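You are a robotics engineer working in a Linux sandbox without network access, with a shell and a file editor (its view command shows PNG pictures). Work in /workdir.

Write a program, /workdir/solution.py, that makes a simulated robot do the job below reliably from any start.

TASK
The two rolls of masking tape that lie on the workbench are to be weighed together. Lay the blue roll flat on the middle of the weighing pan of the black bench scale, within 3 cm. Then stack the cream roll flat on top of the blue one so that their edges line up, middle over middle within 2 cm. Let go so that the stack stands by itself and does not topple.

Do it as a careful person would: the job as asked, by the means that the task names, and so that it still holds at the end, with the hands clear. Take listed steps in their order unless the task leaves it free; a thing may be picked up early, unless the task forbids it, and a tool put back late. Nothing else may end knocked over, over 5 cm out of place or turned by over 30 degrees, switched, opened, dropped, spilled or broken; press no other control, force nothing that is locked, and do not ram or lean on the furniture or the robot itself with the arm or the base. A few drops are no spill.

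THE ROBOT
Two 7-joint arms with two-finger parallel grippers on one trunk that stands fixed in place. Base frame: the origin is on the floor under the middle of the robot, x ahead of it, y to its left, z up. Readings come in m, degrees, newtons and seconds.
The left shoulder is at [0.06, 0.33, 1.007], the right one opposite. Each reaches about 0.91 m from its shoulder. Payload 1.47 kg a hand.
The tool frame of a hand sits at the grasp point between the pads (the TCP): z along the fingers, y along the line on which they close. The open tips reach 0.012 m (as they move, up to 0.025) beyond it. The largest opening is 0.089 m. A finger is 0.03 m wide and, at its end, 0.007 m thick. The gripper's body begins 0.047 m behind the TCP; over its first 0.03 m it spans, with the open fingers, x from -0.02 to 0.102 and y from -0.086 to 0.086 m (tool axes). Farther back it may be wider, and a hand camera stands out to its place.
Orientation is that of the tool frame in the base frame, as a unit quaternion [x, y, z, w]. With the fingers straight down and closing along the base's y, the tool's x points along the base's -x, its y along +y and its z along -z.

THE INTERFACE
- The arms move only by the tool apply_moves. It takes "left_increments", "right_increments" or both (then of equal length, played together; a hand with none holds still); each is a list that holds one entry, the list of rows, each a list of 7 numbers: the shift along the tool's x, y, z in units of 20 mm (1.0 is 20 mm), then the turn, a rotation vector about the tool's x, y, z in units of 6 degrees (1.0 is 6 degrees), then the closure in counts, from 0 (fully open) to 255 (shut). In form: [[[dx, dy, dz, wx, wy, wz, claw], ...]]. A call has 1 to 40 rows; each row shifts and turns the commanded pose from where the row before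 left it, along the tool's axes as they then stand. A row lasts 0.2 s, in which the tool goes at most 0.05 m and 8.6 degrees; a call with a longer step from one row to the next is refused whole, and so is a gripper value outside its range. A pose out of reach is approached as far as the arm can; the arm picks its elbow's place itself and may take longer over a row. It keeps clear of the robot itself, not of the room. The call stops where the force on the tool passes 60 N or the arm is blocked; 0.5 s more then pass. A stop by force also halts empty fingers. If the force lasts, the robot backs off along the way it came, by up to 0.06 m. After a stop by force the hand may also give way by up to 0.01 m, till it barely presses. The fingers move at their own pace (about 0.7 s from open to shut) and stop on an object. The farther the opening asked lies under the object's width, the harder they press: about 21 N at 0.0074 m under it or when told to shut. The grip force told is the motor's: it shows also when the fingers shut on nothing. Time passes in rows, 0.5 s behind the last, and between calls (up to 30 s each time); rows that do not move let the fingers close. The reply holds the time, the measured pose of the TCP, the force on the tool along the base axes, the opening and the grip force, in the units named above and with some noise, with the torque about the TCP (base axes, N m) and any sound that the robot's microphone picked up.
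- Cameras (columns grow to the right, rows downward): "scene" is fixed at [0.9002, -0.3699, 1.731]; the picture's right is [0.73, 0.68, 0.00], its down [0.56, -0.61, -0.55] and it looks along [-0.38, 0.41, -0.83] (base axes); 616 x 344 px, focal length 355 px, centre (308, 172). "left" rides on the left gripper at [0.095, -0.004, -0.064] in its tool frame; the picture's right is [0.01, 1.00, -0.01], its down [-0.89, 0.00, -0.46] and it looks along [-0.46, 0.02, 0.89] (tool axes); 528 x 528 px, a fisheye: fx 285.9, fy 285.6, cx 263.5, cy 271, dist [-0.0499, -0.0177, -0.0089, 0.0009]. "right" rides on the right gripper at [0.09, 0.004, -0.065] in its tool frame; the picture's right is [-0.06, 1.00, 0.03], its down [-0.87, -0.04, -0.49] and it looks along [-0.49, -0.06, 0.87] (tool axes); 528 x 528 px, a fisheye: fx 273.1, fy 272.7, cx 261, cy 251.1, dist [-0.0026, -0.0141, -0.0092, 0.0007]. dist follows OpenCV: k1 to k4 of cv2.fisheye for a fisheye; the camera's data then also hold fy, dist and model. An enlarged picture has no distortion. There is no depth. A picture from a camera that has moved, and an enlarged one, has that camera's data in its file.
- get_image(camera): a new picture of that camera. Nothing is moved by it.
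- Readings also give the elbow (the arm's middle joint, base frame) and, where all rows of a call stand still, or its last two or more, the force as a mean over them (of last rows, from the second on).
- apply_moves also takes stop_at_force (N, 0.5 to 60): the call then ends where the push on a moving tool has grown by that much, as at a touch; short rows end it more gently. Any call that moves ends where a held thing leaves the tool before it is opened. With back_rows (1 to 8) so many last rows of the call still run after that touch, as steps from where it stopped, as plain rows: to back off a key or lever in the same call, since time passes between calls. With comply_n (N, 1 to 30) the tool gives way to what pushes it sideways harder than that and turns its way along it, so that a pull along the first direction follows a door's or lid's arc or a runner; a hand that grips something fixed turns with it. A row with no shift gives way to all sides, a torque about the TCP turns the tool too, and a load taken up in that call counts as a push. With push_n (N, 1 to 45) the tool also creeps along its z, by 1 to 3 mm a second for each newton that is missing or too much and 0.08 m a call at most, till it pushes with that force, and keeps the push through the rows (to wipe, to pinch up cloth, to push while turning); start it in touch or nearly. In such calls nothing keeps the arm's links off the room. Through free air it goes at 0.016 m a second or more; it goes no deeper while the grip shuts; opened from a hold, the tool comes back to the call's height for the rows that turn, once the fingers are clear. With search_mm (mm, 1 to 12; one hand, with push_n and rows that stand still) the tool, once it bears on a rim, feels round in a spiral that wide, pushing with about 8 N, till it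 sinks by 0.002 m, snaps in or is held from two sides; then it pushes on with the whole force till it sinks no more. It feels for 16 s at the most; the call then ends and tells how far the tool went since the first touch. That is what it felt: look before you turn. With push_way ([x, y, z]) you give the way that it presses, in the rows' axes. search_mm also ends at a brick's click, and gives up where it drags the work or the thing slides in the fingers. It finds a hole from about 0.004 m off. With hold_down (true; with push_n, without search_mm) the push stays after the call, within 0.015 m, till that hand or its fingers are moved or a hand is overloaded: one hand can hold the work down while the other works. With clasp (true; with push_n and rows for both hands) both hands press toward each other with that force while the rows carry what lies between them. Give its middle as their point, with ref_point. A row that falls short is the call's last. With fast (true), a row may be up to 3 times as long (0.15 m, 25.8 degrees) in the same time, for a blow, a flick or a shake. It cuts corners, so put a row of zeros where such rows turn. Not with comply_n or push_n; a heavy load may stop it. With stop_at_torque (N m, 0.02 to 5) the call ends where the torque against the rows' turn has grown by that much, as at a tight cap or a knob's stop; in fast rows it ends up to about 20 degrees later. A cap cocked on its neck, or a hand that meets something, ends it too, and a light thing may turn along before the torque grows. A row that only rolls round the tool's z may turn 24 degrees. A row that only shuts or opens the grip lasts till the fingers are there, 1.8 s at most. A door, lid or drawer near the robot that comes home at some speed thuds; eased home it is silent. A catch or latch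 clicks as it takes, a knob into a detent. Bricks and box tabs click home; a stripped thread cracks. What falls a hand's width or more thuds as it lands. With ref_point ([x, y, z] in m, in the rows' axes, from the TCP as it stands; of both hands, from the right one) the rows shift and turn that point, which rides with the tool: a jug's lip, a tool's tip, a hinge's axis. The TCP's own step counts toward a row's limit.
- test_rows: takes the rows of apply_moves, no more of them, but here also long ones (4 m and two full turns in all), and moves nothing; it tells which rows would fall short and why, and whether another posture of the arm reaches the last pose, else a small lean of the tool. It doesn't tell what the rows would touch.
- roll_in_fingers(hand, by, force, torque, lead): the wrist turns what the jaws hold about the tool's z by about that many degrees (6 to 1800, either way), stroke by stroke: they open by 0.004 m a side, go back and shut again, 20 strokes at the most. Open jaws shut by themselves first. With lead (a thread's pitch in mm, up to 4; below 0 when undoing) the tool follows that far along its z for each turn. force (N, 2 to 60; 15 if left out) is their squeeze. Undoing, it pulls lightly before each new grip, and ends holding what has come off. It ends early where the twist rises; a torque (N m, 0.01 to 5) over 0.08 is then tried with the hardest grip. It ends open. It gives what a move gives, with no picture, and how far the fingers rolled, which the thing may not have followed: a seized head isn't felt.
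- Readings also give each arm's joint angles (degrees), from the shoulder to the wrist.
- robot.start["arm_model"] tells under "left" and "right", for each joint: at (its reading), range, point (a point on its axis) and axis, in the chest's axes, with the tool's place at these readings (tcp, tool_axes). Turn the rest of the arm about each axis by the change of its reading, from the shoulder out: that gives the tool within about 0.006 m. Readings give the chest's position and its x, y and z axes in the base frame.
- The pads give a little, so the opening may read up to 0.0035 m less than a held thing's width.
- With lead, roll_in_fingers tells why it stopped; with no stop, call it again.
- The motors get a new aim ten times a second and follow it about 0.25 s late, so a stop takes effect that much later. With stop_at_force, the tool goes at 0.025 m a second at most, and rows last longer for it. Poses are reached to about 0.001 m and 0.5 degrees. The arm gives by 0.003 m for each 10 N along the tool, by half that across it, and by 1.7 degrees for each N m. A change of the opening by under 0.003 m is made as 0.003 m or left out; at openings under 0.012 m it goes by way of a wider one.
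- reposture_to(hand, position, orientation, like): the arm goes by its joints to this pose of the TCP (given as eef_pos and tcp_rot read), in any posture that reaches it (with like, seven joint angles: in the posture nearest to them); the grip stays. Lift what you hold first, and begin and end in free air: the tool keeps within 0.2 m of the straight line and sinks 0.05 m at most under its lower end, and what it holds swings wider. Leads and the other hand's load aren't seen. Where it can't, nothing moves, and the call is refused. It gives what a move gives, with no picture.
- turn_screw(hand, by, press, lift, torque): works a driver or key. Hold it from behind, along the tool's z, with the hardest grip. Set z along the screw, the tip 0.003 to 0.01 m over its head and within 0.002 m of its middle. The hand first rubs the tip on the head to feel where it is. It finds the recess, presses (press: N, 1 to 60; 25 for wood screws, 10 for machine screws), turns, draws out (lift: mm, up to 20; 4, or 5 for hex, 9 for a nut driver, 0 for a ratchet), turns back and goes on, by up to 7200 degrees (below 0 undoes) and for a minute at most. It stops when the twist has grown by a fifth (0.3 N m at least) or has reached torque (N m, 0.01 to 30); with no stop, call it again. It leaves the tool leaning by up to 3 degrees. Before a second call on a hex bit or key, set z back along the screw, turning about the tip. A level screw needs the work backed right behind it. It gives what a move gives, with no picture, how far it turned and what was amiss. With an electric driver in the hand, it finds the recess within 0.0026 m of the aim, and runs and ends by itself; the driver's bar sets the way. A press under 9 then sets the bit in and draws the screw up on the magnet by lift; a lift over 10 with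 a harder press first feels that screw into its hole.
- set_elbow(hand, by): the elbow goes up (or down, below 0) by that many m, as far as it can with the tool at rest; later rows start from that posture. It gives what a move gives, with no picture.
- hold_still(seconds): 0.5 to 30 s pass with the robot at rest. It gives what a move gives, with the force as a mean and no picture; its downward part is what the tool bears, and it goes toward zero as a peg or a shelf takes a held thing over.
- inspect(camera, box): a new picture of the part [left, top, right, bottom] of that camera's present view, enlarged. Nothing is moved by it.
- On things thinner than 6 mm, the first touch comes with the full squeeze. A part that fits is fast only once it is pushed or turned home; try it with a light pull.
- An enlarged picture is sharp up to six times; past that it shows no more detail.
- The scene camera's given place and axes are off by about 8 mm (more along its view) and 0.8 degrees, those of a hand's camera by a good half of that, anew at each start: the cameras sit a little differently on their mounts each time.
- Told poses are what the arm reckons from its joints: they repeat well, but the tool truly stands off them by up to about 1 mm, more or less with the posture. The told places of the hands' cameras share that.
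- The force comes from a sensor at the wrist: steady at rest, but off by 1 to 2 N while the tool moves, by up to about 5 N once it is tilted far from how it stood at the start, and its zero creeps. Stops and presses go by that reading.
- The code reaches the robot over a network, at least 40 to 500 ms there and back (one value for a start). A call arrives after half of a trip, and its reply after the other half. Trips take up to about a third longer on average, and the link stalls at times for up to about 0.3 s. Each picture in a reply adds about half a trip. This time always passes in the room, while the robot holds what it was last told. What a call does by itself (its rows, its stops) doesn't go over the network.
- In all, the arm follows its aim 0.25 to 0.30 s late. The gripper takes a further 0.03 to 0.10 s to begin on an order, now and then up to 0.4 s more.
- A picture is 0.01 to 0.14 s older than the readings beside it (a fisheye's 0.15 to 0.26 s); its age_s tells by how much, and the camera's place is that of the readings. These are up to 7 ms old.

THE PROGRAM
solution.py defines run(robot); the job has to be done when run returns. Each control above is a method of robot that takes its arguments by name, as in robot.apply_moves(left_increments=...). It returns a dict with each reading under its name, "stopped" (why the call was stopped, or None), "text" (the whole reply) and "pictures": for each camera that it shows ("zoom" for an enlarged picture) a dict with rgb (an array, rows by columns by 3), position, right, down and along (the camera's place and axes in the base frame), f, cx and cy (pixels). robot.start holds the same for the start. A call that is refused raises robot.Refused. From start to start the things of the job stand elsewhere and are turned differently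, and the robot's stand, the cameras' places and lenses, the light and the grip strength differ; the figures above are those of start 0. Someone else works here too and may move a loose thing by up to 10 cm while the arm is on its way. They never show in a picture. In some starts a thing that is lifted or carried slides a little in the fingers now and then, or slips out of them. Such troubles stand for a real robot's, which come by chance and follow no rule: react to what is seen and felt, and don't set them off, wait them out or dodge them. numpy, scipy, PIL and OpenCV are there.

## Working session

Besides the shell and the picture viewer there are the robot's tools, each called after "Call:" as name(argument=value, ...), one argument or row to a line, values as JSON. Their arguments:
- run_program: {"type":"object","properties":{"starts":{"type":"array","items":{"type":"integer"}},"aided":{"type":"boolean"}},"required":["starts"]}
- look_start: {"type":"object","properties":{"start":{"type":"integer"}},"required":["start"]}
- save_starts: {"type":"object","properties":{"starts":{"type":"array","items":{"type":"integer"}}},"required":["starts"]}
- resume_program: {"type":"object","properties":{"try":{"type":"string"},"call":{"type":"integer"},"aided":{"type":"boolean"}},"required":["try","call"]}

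Start 0 reads:
time: 0.0
left_eef_pos: [0.3454, 0.1855, 1.1337]
left_tcp_rot: [0.0, 1.0, -0.001, 0.0]
left_contact_force: [0.0, 0.0, 0.0]
left_wrist_torque: [0.0, 0.0, 0.0]
left_width: 0.0888
left_finger_force: 0.0
left_joint angles: [69.8, -34.6, -28.1, 115.8, -15.5, 95.3, -135.3]
left_elbow: [0.0389, 0.459, 1.2739]
right_eef_pos: [0.3691, -0.1315, 1.2109]
right_tcp_rot: [0.003, 1.0, 0.0, -0.002]
right_contact_force: [0.0, 0.0, 0.0]
right_wrist_torque: [0.0, 0.0, 0.0]
right_width: 0.0888
right_finger_force: 0.0
right_joint angles: [59.5, -15.9, -20.5, 91.3, -5.6, 103.8, -141.3]
right_elbow: [0.0589, -0.368, 1.3018]
chest position: [-0.0001, -0.0, 1.0071]
chest axes: [[1.0, -0.0003, 0.0], [0.0003, 1.0, 0.0], [0.0, 0.0, 1.0]]
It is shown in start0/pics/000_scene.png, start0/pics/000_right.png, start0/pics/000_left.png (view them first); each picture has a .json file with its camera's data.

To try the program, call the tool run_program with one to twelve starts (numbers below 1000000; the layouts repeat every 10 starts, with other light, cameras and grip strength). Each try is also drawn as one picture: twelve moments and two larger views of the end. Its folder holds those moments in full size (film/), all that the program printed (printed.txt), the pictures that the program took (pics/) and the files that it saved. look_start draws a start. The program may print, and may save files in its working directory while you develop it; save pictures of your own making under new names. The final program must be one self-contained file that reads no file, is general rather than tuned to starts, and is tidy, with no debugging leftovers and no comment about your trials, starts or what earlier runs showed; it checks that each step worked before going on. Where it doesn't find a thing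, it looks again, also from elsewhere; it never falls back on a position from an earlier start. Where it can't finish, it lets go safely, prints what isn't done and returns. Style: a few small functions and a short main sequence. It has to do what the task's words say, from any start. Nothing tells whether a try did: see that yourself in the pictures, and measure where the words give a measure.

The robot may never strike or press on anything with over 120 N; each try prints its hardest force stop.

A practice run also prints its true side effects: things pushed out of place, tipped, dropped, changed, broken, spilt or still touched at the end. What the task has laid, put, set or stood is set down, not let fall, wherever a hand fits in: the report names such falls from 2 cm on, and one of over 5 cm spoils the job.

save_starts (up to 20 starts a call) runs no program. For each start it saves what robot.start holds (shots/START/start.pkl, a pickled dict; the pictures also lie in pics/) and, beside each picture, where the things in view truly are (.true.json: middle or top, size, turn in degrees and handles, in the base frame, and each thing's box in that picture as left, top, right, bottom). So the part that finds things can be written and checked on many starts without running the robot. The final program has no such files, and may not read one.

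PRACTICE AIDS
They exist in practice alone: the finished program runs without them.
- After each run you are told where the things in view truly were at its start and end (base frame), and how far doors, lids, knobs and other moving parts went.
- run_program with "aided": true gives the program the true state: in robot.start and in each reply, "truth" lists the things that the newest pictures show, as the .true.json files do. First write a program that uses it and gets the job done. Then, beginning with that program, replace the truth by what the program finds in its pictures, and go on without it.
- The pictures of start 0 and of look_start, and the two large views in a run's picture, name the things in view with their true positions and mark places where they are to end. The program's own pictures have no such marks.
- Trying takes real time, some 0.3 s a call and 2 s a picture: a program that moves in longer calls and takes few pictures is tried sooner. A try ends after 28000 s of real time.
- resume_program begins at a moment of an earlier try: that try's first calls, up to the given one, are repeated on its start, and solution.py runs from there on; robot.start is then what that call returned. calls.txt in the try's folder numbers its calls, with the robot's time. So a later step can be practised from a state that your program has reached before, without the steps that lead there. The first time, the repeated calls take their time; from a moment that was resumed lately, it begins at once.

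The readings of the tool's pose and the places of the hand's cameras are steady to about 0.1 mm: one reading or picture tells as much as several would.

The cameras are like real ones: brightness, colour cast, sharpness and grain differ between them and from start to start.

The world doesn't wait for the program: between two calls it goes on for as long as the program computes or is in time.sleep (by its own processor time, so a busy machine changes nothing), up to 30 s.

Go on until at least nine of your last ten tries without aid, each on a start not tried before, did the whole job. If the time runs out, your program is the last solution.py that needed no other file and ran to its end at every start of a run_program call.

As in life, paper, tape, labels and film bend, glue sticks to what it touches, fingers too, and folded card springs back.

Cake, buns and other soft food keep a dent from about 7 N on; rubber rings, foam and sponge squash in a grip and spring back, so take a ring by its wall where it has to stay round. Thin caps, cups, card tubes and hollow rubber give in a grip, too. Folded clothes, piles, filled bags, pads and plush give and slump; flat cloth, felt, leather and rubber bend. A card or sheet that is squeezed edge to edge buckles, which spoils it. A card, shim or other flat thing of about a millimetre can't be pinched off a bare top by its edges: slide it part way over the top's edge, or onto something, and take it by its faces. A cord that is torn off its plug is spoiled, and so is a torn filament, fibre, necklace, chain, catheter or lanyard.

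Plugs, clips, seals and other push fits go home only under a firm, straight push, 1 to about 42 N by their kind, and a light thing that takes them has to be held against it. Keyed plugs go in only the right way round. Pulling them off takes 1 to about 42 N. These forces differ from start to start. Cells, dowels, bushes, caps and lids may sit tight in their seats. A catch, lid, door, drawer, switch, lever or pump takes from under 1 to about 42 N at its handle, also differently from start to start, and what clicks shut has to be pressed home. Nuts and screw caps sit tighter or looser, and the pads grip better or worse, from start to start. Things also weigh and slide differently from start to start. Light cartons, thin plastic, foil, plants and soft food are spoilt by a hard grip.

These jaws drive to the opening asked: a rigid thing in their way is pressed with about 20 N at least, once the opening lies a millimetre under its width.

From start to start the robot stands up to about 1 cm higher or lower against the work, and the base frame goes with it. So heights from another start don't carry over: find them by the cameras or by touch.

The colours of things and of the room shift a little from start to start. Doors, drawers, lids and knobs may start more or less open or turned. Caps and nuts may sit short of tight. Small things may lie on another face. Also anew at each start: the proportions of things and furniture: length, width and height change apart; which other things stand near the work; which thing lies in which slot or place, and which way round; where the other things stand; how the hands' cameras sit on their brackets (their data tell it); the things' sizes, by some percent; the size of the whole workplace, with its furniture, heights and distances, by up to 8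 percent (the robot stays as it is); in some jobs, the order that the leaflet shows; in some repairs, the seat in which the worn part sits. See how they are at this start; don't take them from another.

```bash
cd /workdir; ls -R . | head -50; cat start0/pics/*.json
```

```text
.:
pics
start0

./pics:

./start0:
pics

./start0/pics:
000_left.json
000_left.png
000_right.json
000_right.png
000_scene.json
000_scene.png
{"position": [0.251, 0.1813, 1.2], "right": [-0.0117, 0.9999, 0.0115], "down": [0.8874, 0.0051, 0.461], "along": [0.4609, 0.0157, -0.8874], "f": 285.9, "cx": 263.5, "cy": 271.0, "fy": 285.6, "dist": [-0.0499, -0.0177, -0.0089, 0.0009], "model": "fisheye", "age_s": 0.231}{"position": [0.2791, -0.1272, 1.2761], "right": [0.065, 0.9973, -0.0321], "down": [0.8723, -0.0411, 0.4873], "along": [0.4847, -0.0597, -0.8727], "f": 273.1, "cx": 261.0, "cy": 251.1, "fy": 272.7, "dist": [-0.0026, -0.0141, -0.0092, 0.0007], "model": "fisheye", "age_s": 0.195}{"position": [0.9002, -0.3699, 1.731], "right": [0.7348, 0.6783, 0.0], "down": [0.5645, -0.6115, -0.5544], "along": [-0.3761, 0.4074, -0.8322], "f": 355.1, "cx": 308.0, "cy": 172.0, "age_s": 0.018}
```

View /workdir/start0/pics/000_scene.png

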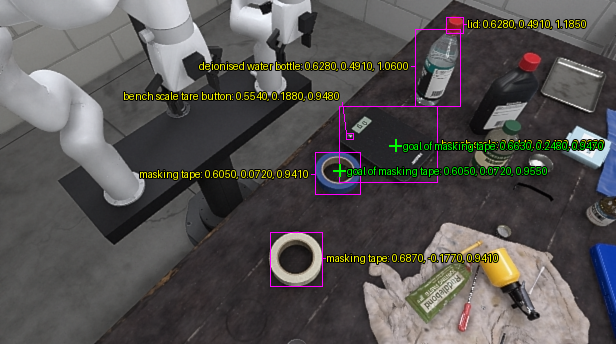

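View /workdir/start0/pics/000_right.png

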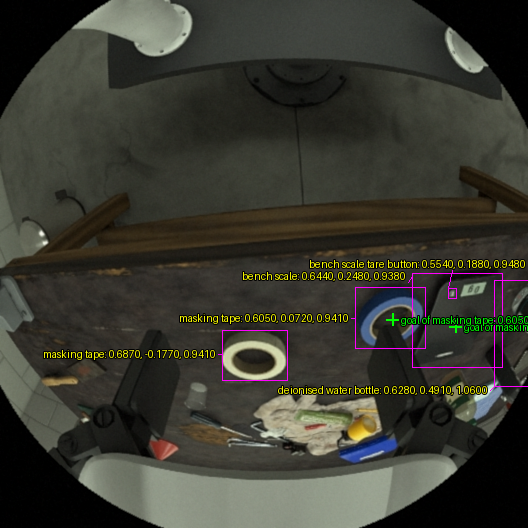

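View /workdir/start0/pics/000_left.png

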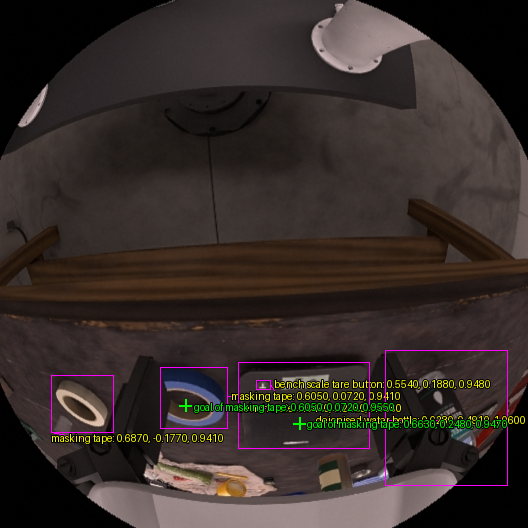

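Call:
save_starts(
  starts=[0,1,2,3,4,5,6,7,8,9,10,11,12,13,14,15,16,17,18,19],
)

```text
shots/0: start.pkl, pics/000_scene.true.json, pics/000_right.true.json, pics/000_left.true.json
shots/1: start.pkl, pics/000_scene.true.json, pics/000_right.true.json, pics/000_left.true.json
shots/2: start.pkl, pics/000_scene.true.json, pics/000_right.true.json, pics/000_left.true.json
shots/3: start.pkl, pics/000_scene.true.json, pics/000_right.true.json, pics/000_left.true.json
shots/4: start.pkl, pics/000_scene.true.json, pics/000_right.true.json, pics/000_left.true.json
shots/5: start.pkl, pics/000_scene.true.json, pics/000_right.true.json, pics/000_left.true.json
shots/6: start.pkl, pics/000_scene.true.json, pics/000_right.true.json, pics/000_left.true.json
shots/7: start.pkl, pics/000_scene.true.json, pics/000_right.true.json, pics/000_left.true.json
shots/8: start.pkl, pics/000_scene.true.json, pics/000_right.true.json, pics/000_left.true.json
shots/9: start.pkl, pics/000_scene.true.json, pics/000_right.true.json, pics/000_left.true.json
shots/10: start.pkl, pics/000_scene.true.json, pics/000_right.true.json, pics/000_left.true.json
shots/11: start.pkl, pics/000_scene.true.json, pics/000_right.true.json, pics/000_left.true.json
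shots/12: start.pkl, pics/000_scene.true.json, pics/000_right.true.json, pics/000_left.true.json
shots/13: start.pkl, pics/000_scene.true.json, pics/000_right.true.json, pics/000_left.true.json
shots/14: start.pkl, pics/000_scene.true.json, pics/000_right.true.json, pics/000_left.true.json
shots/15: start.pkl, pics/000_scene.true.json, pics/000_right.true.json, pics/000_left.true.json
shots/16: start.pkl, pics/000_scene.true.json, pics/000_right.true.json, pics/000_left.true.json
shots/17: start.pkl, pics/000_scene.true.json, pics/000_right.true.json, pics/000_left.true.json
shots/18: start.pkl, pics/000_scene.true.json, pics/000_right.true.json, pics/000_left.true.json
shots/19: start.pkl, pics/000_scene.true.json, pics/000_right.true.json, pics/000_left.true.json
```

```bash
cd /workdir; ls -R shots | head -40; nproc; python3 -c "import cv2, scipy, numpy; print(cv2.__version__, scipy.__version__, numpy.__version__)"; pip list 2>/dev/null | head -80
```

```text
shots:
0
1
10
11
12
13
14
15
16
17
18
19
2
3
4
5
6
7
8
9

shots/0:
pics
start.pkl

shots/0/pics:
000_left.json
000_left.png
000_left.true.json
000_right.json
000_right.png
000_right.true.json
000_scene.json
000_scene.png
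000_scene.true.json

shots/1:
pics
start.pkl
2
4.12.0 1.16.1 2.3.5
```

```bash
cd /workdir; cat shots/0/pics/000_scene.true.json; echo; python3 -c "
import pickle
d=pickle.load(open('shots/0/start.pkl','rb'))
for k,v in d.items():
    if k=='pictures':
        for c,p in v.items(): print(c,{a:(b if a!='rgb' else (b.shape,b.dtype)) for a,b in p.items()})
    else: print(k,repr(v))
"
python3 -c "
from PIL import Image
for g in range(2):
  for h in range(2):
    ids=list(range(g*10+h*6,min(g*10+h*6+6,g*10+10)))
    W=Image.new('RGB',(616*2,344*3))
    for i,s in enumerate(ids):
        W.paste(Image.open(f'shots/{s}/pics/000_scene.png'),((i%2)*616,(i//2)*344))
    W=W.resize((1848,1548),Image.LANCZOS)
    W.save(f'pics/m{g}{h}.png')
"
```

```text
{"time_s": 0.0, "things": [{"name": "masking tape", "centre": [0.605, 0.072, 0.941], "size": [0.119, 0.119, 0.026], "yaw": 4.0, "tilt": 0, "foot_top_z": [0.928, 0.954], "box": [315, 152, 360, 194]}, {"name": "bench scale pan", "top": [0.663, 0.248, 0.947], "size": [0.155, 0.148], "yaw": -89.0}, {"name": "masking tape", "centre": [0.687, -0.177, 0.941], "size": [0.119, 0.119, 0.026], "yaw": -134.0, "tilt": 0, "foot_top_z": [0.928, 0.954], "box": [270, 232, 322, 286]}, {"name": "bench scale tare button", "centre": [0.554, 0.188, 0.948], "handles": [[0.554, 0.188, 0.95]], "moves": "slides", "axis": [0.0, 0.0, -1.0], "now": -0.0, "shut_open": [0.0, 0.002], "box": [346, 133, 353, 139]}, {"name": "bench scale", "centre": [0.644, 0.248, 0.938], "size": [0.18, 0.233, 0.019], "yaw": -89.0, "tilt": 0, "foot_top_z": [0.928, 0.947], "box": [339, 106, 437, 182]}, {"name": "lid", "centre": [0.628, 0.491, 1.185], "size": [0.036, 0.036, 0.024], "yaw": -62.0, "tilt": 0, "foot_top_z": [1.173, 1.197], "box": [446, 17, 463, 33]}, {"name": "deionised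 water bottle", "centre": [0.628, 0.491, 1.06], "size": [0.079, 0.079, 0.265], "yaw": -62.0, "tilt": 0, "foot_top_z": [0.928, 1.193], "box": [415, 29, 460, 106]}]}
stopped None
text 'time: 0.0\nleft_eef_pos: [0.3454, 0.1855, 1.1337]\nleft_tcp_rot: [0.0, 1.0, -0.001, 0.0]\nleft_contact_force: [0.0, 0.0, 0.0]\nleft_wrist_torque: [0.0, 0.0, 0.0]\nleft_width: 0.0888\nleft_finger_force: 0.0\nleft_joint angles: [69.8, -34.6, -28.1, 115.8, -15.5, 95.3, -135.3]\nleft_elbow: [0.0389, 0.459, 1.2739]\nright_eef_pos: [0.3691, -0.1315, 1.2109]\nright_tcp_rot: [0.003, 1.0, 0.0, -0.002]\nright_contact_force: [0.0, 0.0, 0.0]\nright_wrist_torque: [0.0, 0.0, 0.0]\nright_width: 0.0888\nright_finger_force: 0.0\nright_joint angles: [59.5, -15.9, -20.5, 91.3, -5.6, 103.8, -141.3]\nright_elbow: [0.0589, -0.368, 1.3018]\nchest position: [-0.0001, -0.0, 1.0071]\nchest axes: [[1.0, -0.0003, 0.0], [0.0003, 1.0, 0.0], [0.0, 0.0, 1.0]]'
time 0.0
left_eef_pos [0.3454, 0.1855, 1.1337]
left_tcp_rot [0.0, 1.0, -0.001, 0.0]
left_contact_force [0.0, 0.0, 0.0]
left_wrist_torque [0.0, 0.0, 0.0]
left_width 0.0888
left_finger_force 0.0
left_joint angles [69.8, -34.6, -28.1, 115.8, -15.5, 95.3, -135.3]
left_elbow [0.0389, 0.459, 1.2739]
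right_eef_pos [0.3691, -0.1315, 1.2109]
right_tcp_rot [0.003, 1.0, 0.0, -0.002]
right_contact_force [0.0, 0.0, 0.0]
right_wrist_torque [0.0, 0.0, 0.0]
right_width 0.0888
right_finger_force 0.0
right_joint angles [59.5, -15.9, -20.5, 91.3, -5.6, 103.8, -141.3]
right_elbow [0.0589, -0.368, 1.3018]
chest position [-0.0001, -0.0, 1.0071]
chest axes [[1.0, -0.0003, 0.0], [0.0003, 1.0, 0.0], [0.0, 0.0, 1.0]]
scene {'position': array([ 0.9002, -0.3699,  1.731 ]), 'right': array([0.7348, 0.6783, 0.    ]), 'down': array([ 0.5645, -0.6115, -0.5544]), 'along': array([-0.3761,  0.4074, -0.8322]), 'f': 355.1, 'cx': 308.0, 'cy': 172.0, 'age_s': 0.018, 'rgb': ((344, 616, 3), dtype('uint8'))}
right {'position': array([ 0.2791, -0.1272,  1.2761]), 'right': array([ 0.065 ,  0.9973, -0.0321]), 'down': array([ 0.8723, -0.0411,  0.4873]), 'along': array([ 0.4847, -0.0597, -0.8727]), 'f': 273.1, 'cx': 261.0, 'cy': 251.1, 'fy': 272.7, 'dist': array([-0.0026, -0.0141, -0.0092,  0.0007]), 'model': 'fisheye', 'age_s': 0.195, 'rgb': ((528, 528, 3), dtype('uint8'))}
left {'position': array([0.251 , 0.1813, 1.2   ]), 'right': array([-0.0117,  0.9999,  0.0115]), 'down': array([0.8874, 0.0051, 0.461 ]), 'along': array([ 0.4609,  0.0157, -0.8874]), 'f': 285.9, 'cx': 263.5, 'cy': 271.0, 'fy': 285.6, 'dist': array([-0.0499, -0.0177, -0.0089,  0.0009]), 'model': 'fisheye', 'age_s': 0.231, 'rgb': ((528, 528, 3), dtype('uint8'))}
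arm_model {'left': {'at': [69.82, -34.64, -28.09, 115.84, -15.55, 95.29, -135.33], 'range': [[-175.0, 175.0], [-116.0, 118.0], [-175.0, 175.0], [-3.0, 181.0], [-175.0, 175.0], [-95.0, 178.0], [-175.0, 175.0]], 'point': [[0.06, 0.33, 0.0], [0.06, 0.33, 0.0], [0.0025, 0.4863, 0.2411], [0.0389, 0.4591, 0.2674], [0.2913, 0.2392, 0.3735], [0.2913, 0.2392, 0.3735], [0.3454, 0.1857, 0.2765]], 'axis': [[0.0, 0.0, -1.0], [0.9386, 0.345, 0.0], [0.1961, -0.5335, -0.8228], [0.6944, 0.668, -0.2676], [-0.7086, 0.6995, -0.0927], [0.7026, 0.7116, -0.0008], [0.0002, 0.0009, 1.0]], 'slides': [False, False, False, False, False, False, False], 'tcp': [0.3453, 0.1856, 0.1267], 'tool_axes': [[-1.0, -0.0006, 0.0002], [-0.0006, 1.0, -0.001], [-0.0002, -0.0009, -1.0]]}, 'right': {'at': [59.54, -15.94, -20.5, 91.27, -5.61, 103.78, -141.31], 'range': [[-175.0, 175.0], [-116.0, 118.0], [-175.0, 175.0], [-3.0, 181.0], [-175.0, 175.0], [-95.0, 178.0], [-175.0, 175.0]], 'point': [[0.06, -0.33, 0.0], [0.06, -0.33, 0.0], [0.0192, -0.3994, 0.2817], [0.059, -0.3679, 0.2952], [0.3103, -0.1784, 0.451], [0.3103, -0.1784, 0.451], [0.3696, -0.1312, 0.3538]], 'axis': [[0.0, 0.0, 1.0], [-0.862, 0.507, 0.0], [-0.1392, -0.2367, 0.9615], [-0.6366, 0.7652, 0.0962], [0.7614, 0.6038, 0.2358], [-0.6216, 0.7834, 0.0012], [-0.0027, -0.0006, -1.0]], 'slides': [False, False, False, False, False, False, False], 'tcp': [0.3692, -0.1313, 0.204], 'tool_axes': [[-1.0, 0.0045, 0.0027], [0.0045, 1.0, -0.0006], [-0.0027, -0.0006, -1.0]]}}
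```

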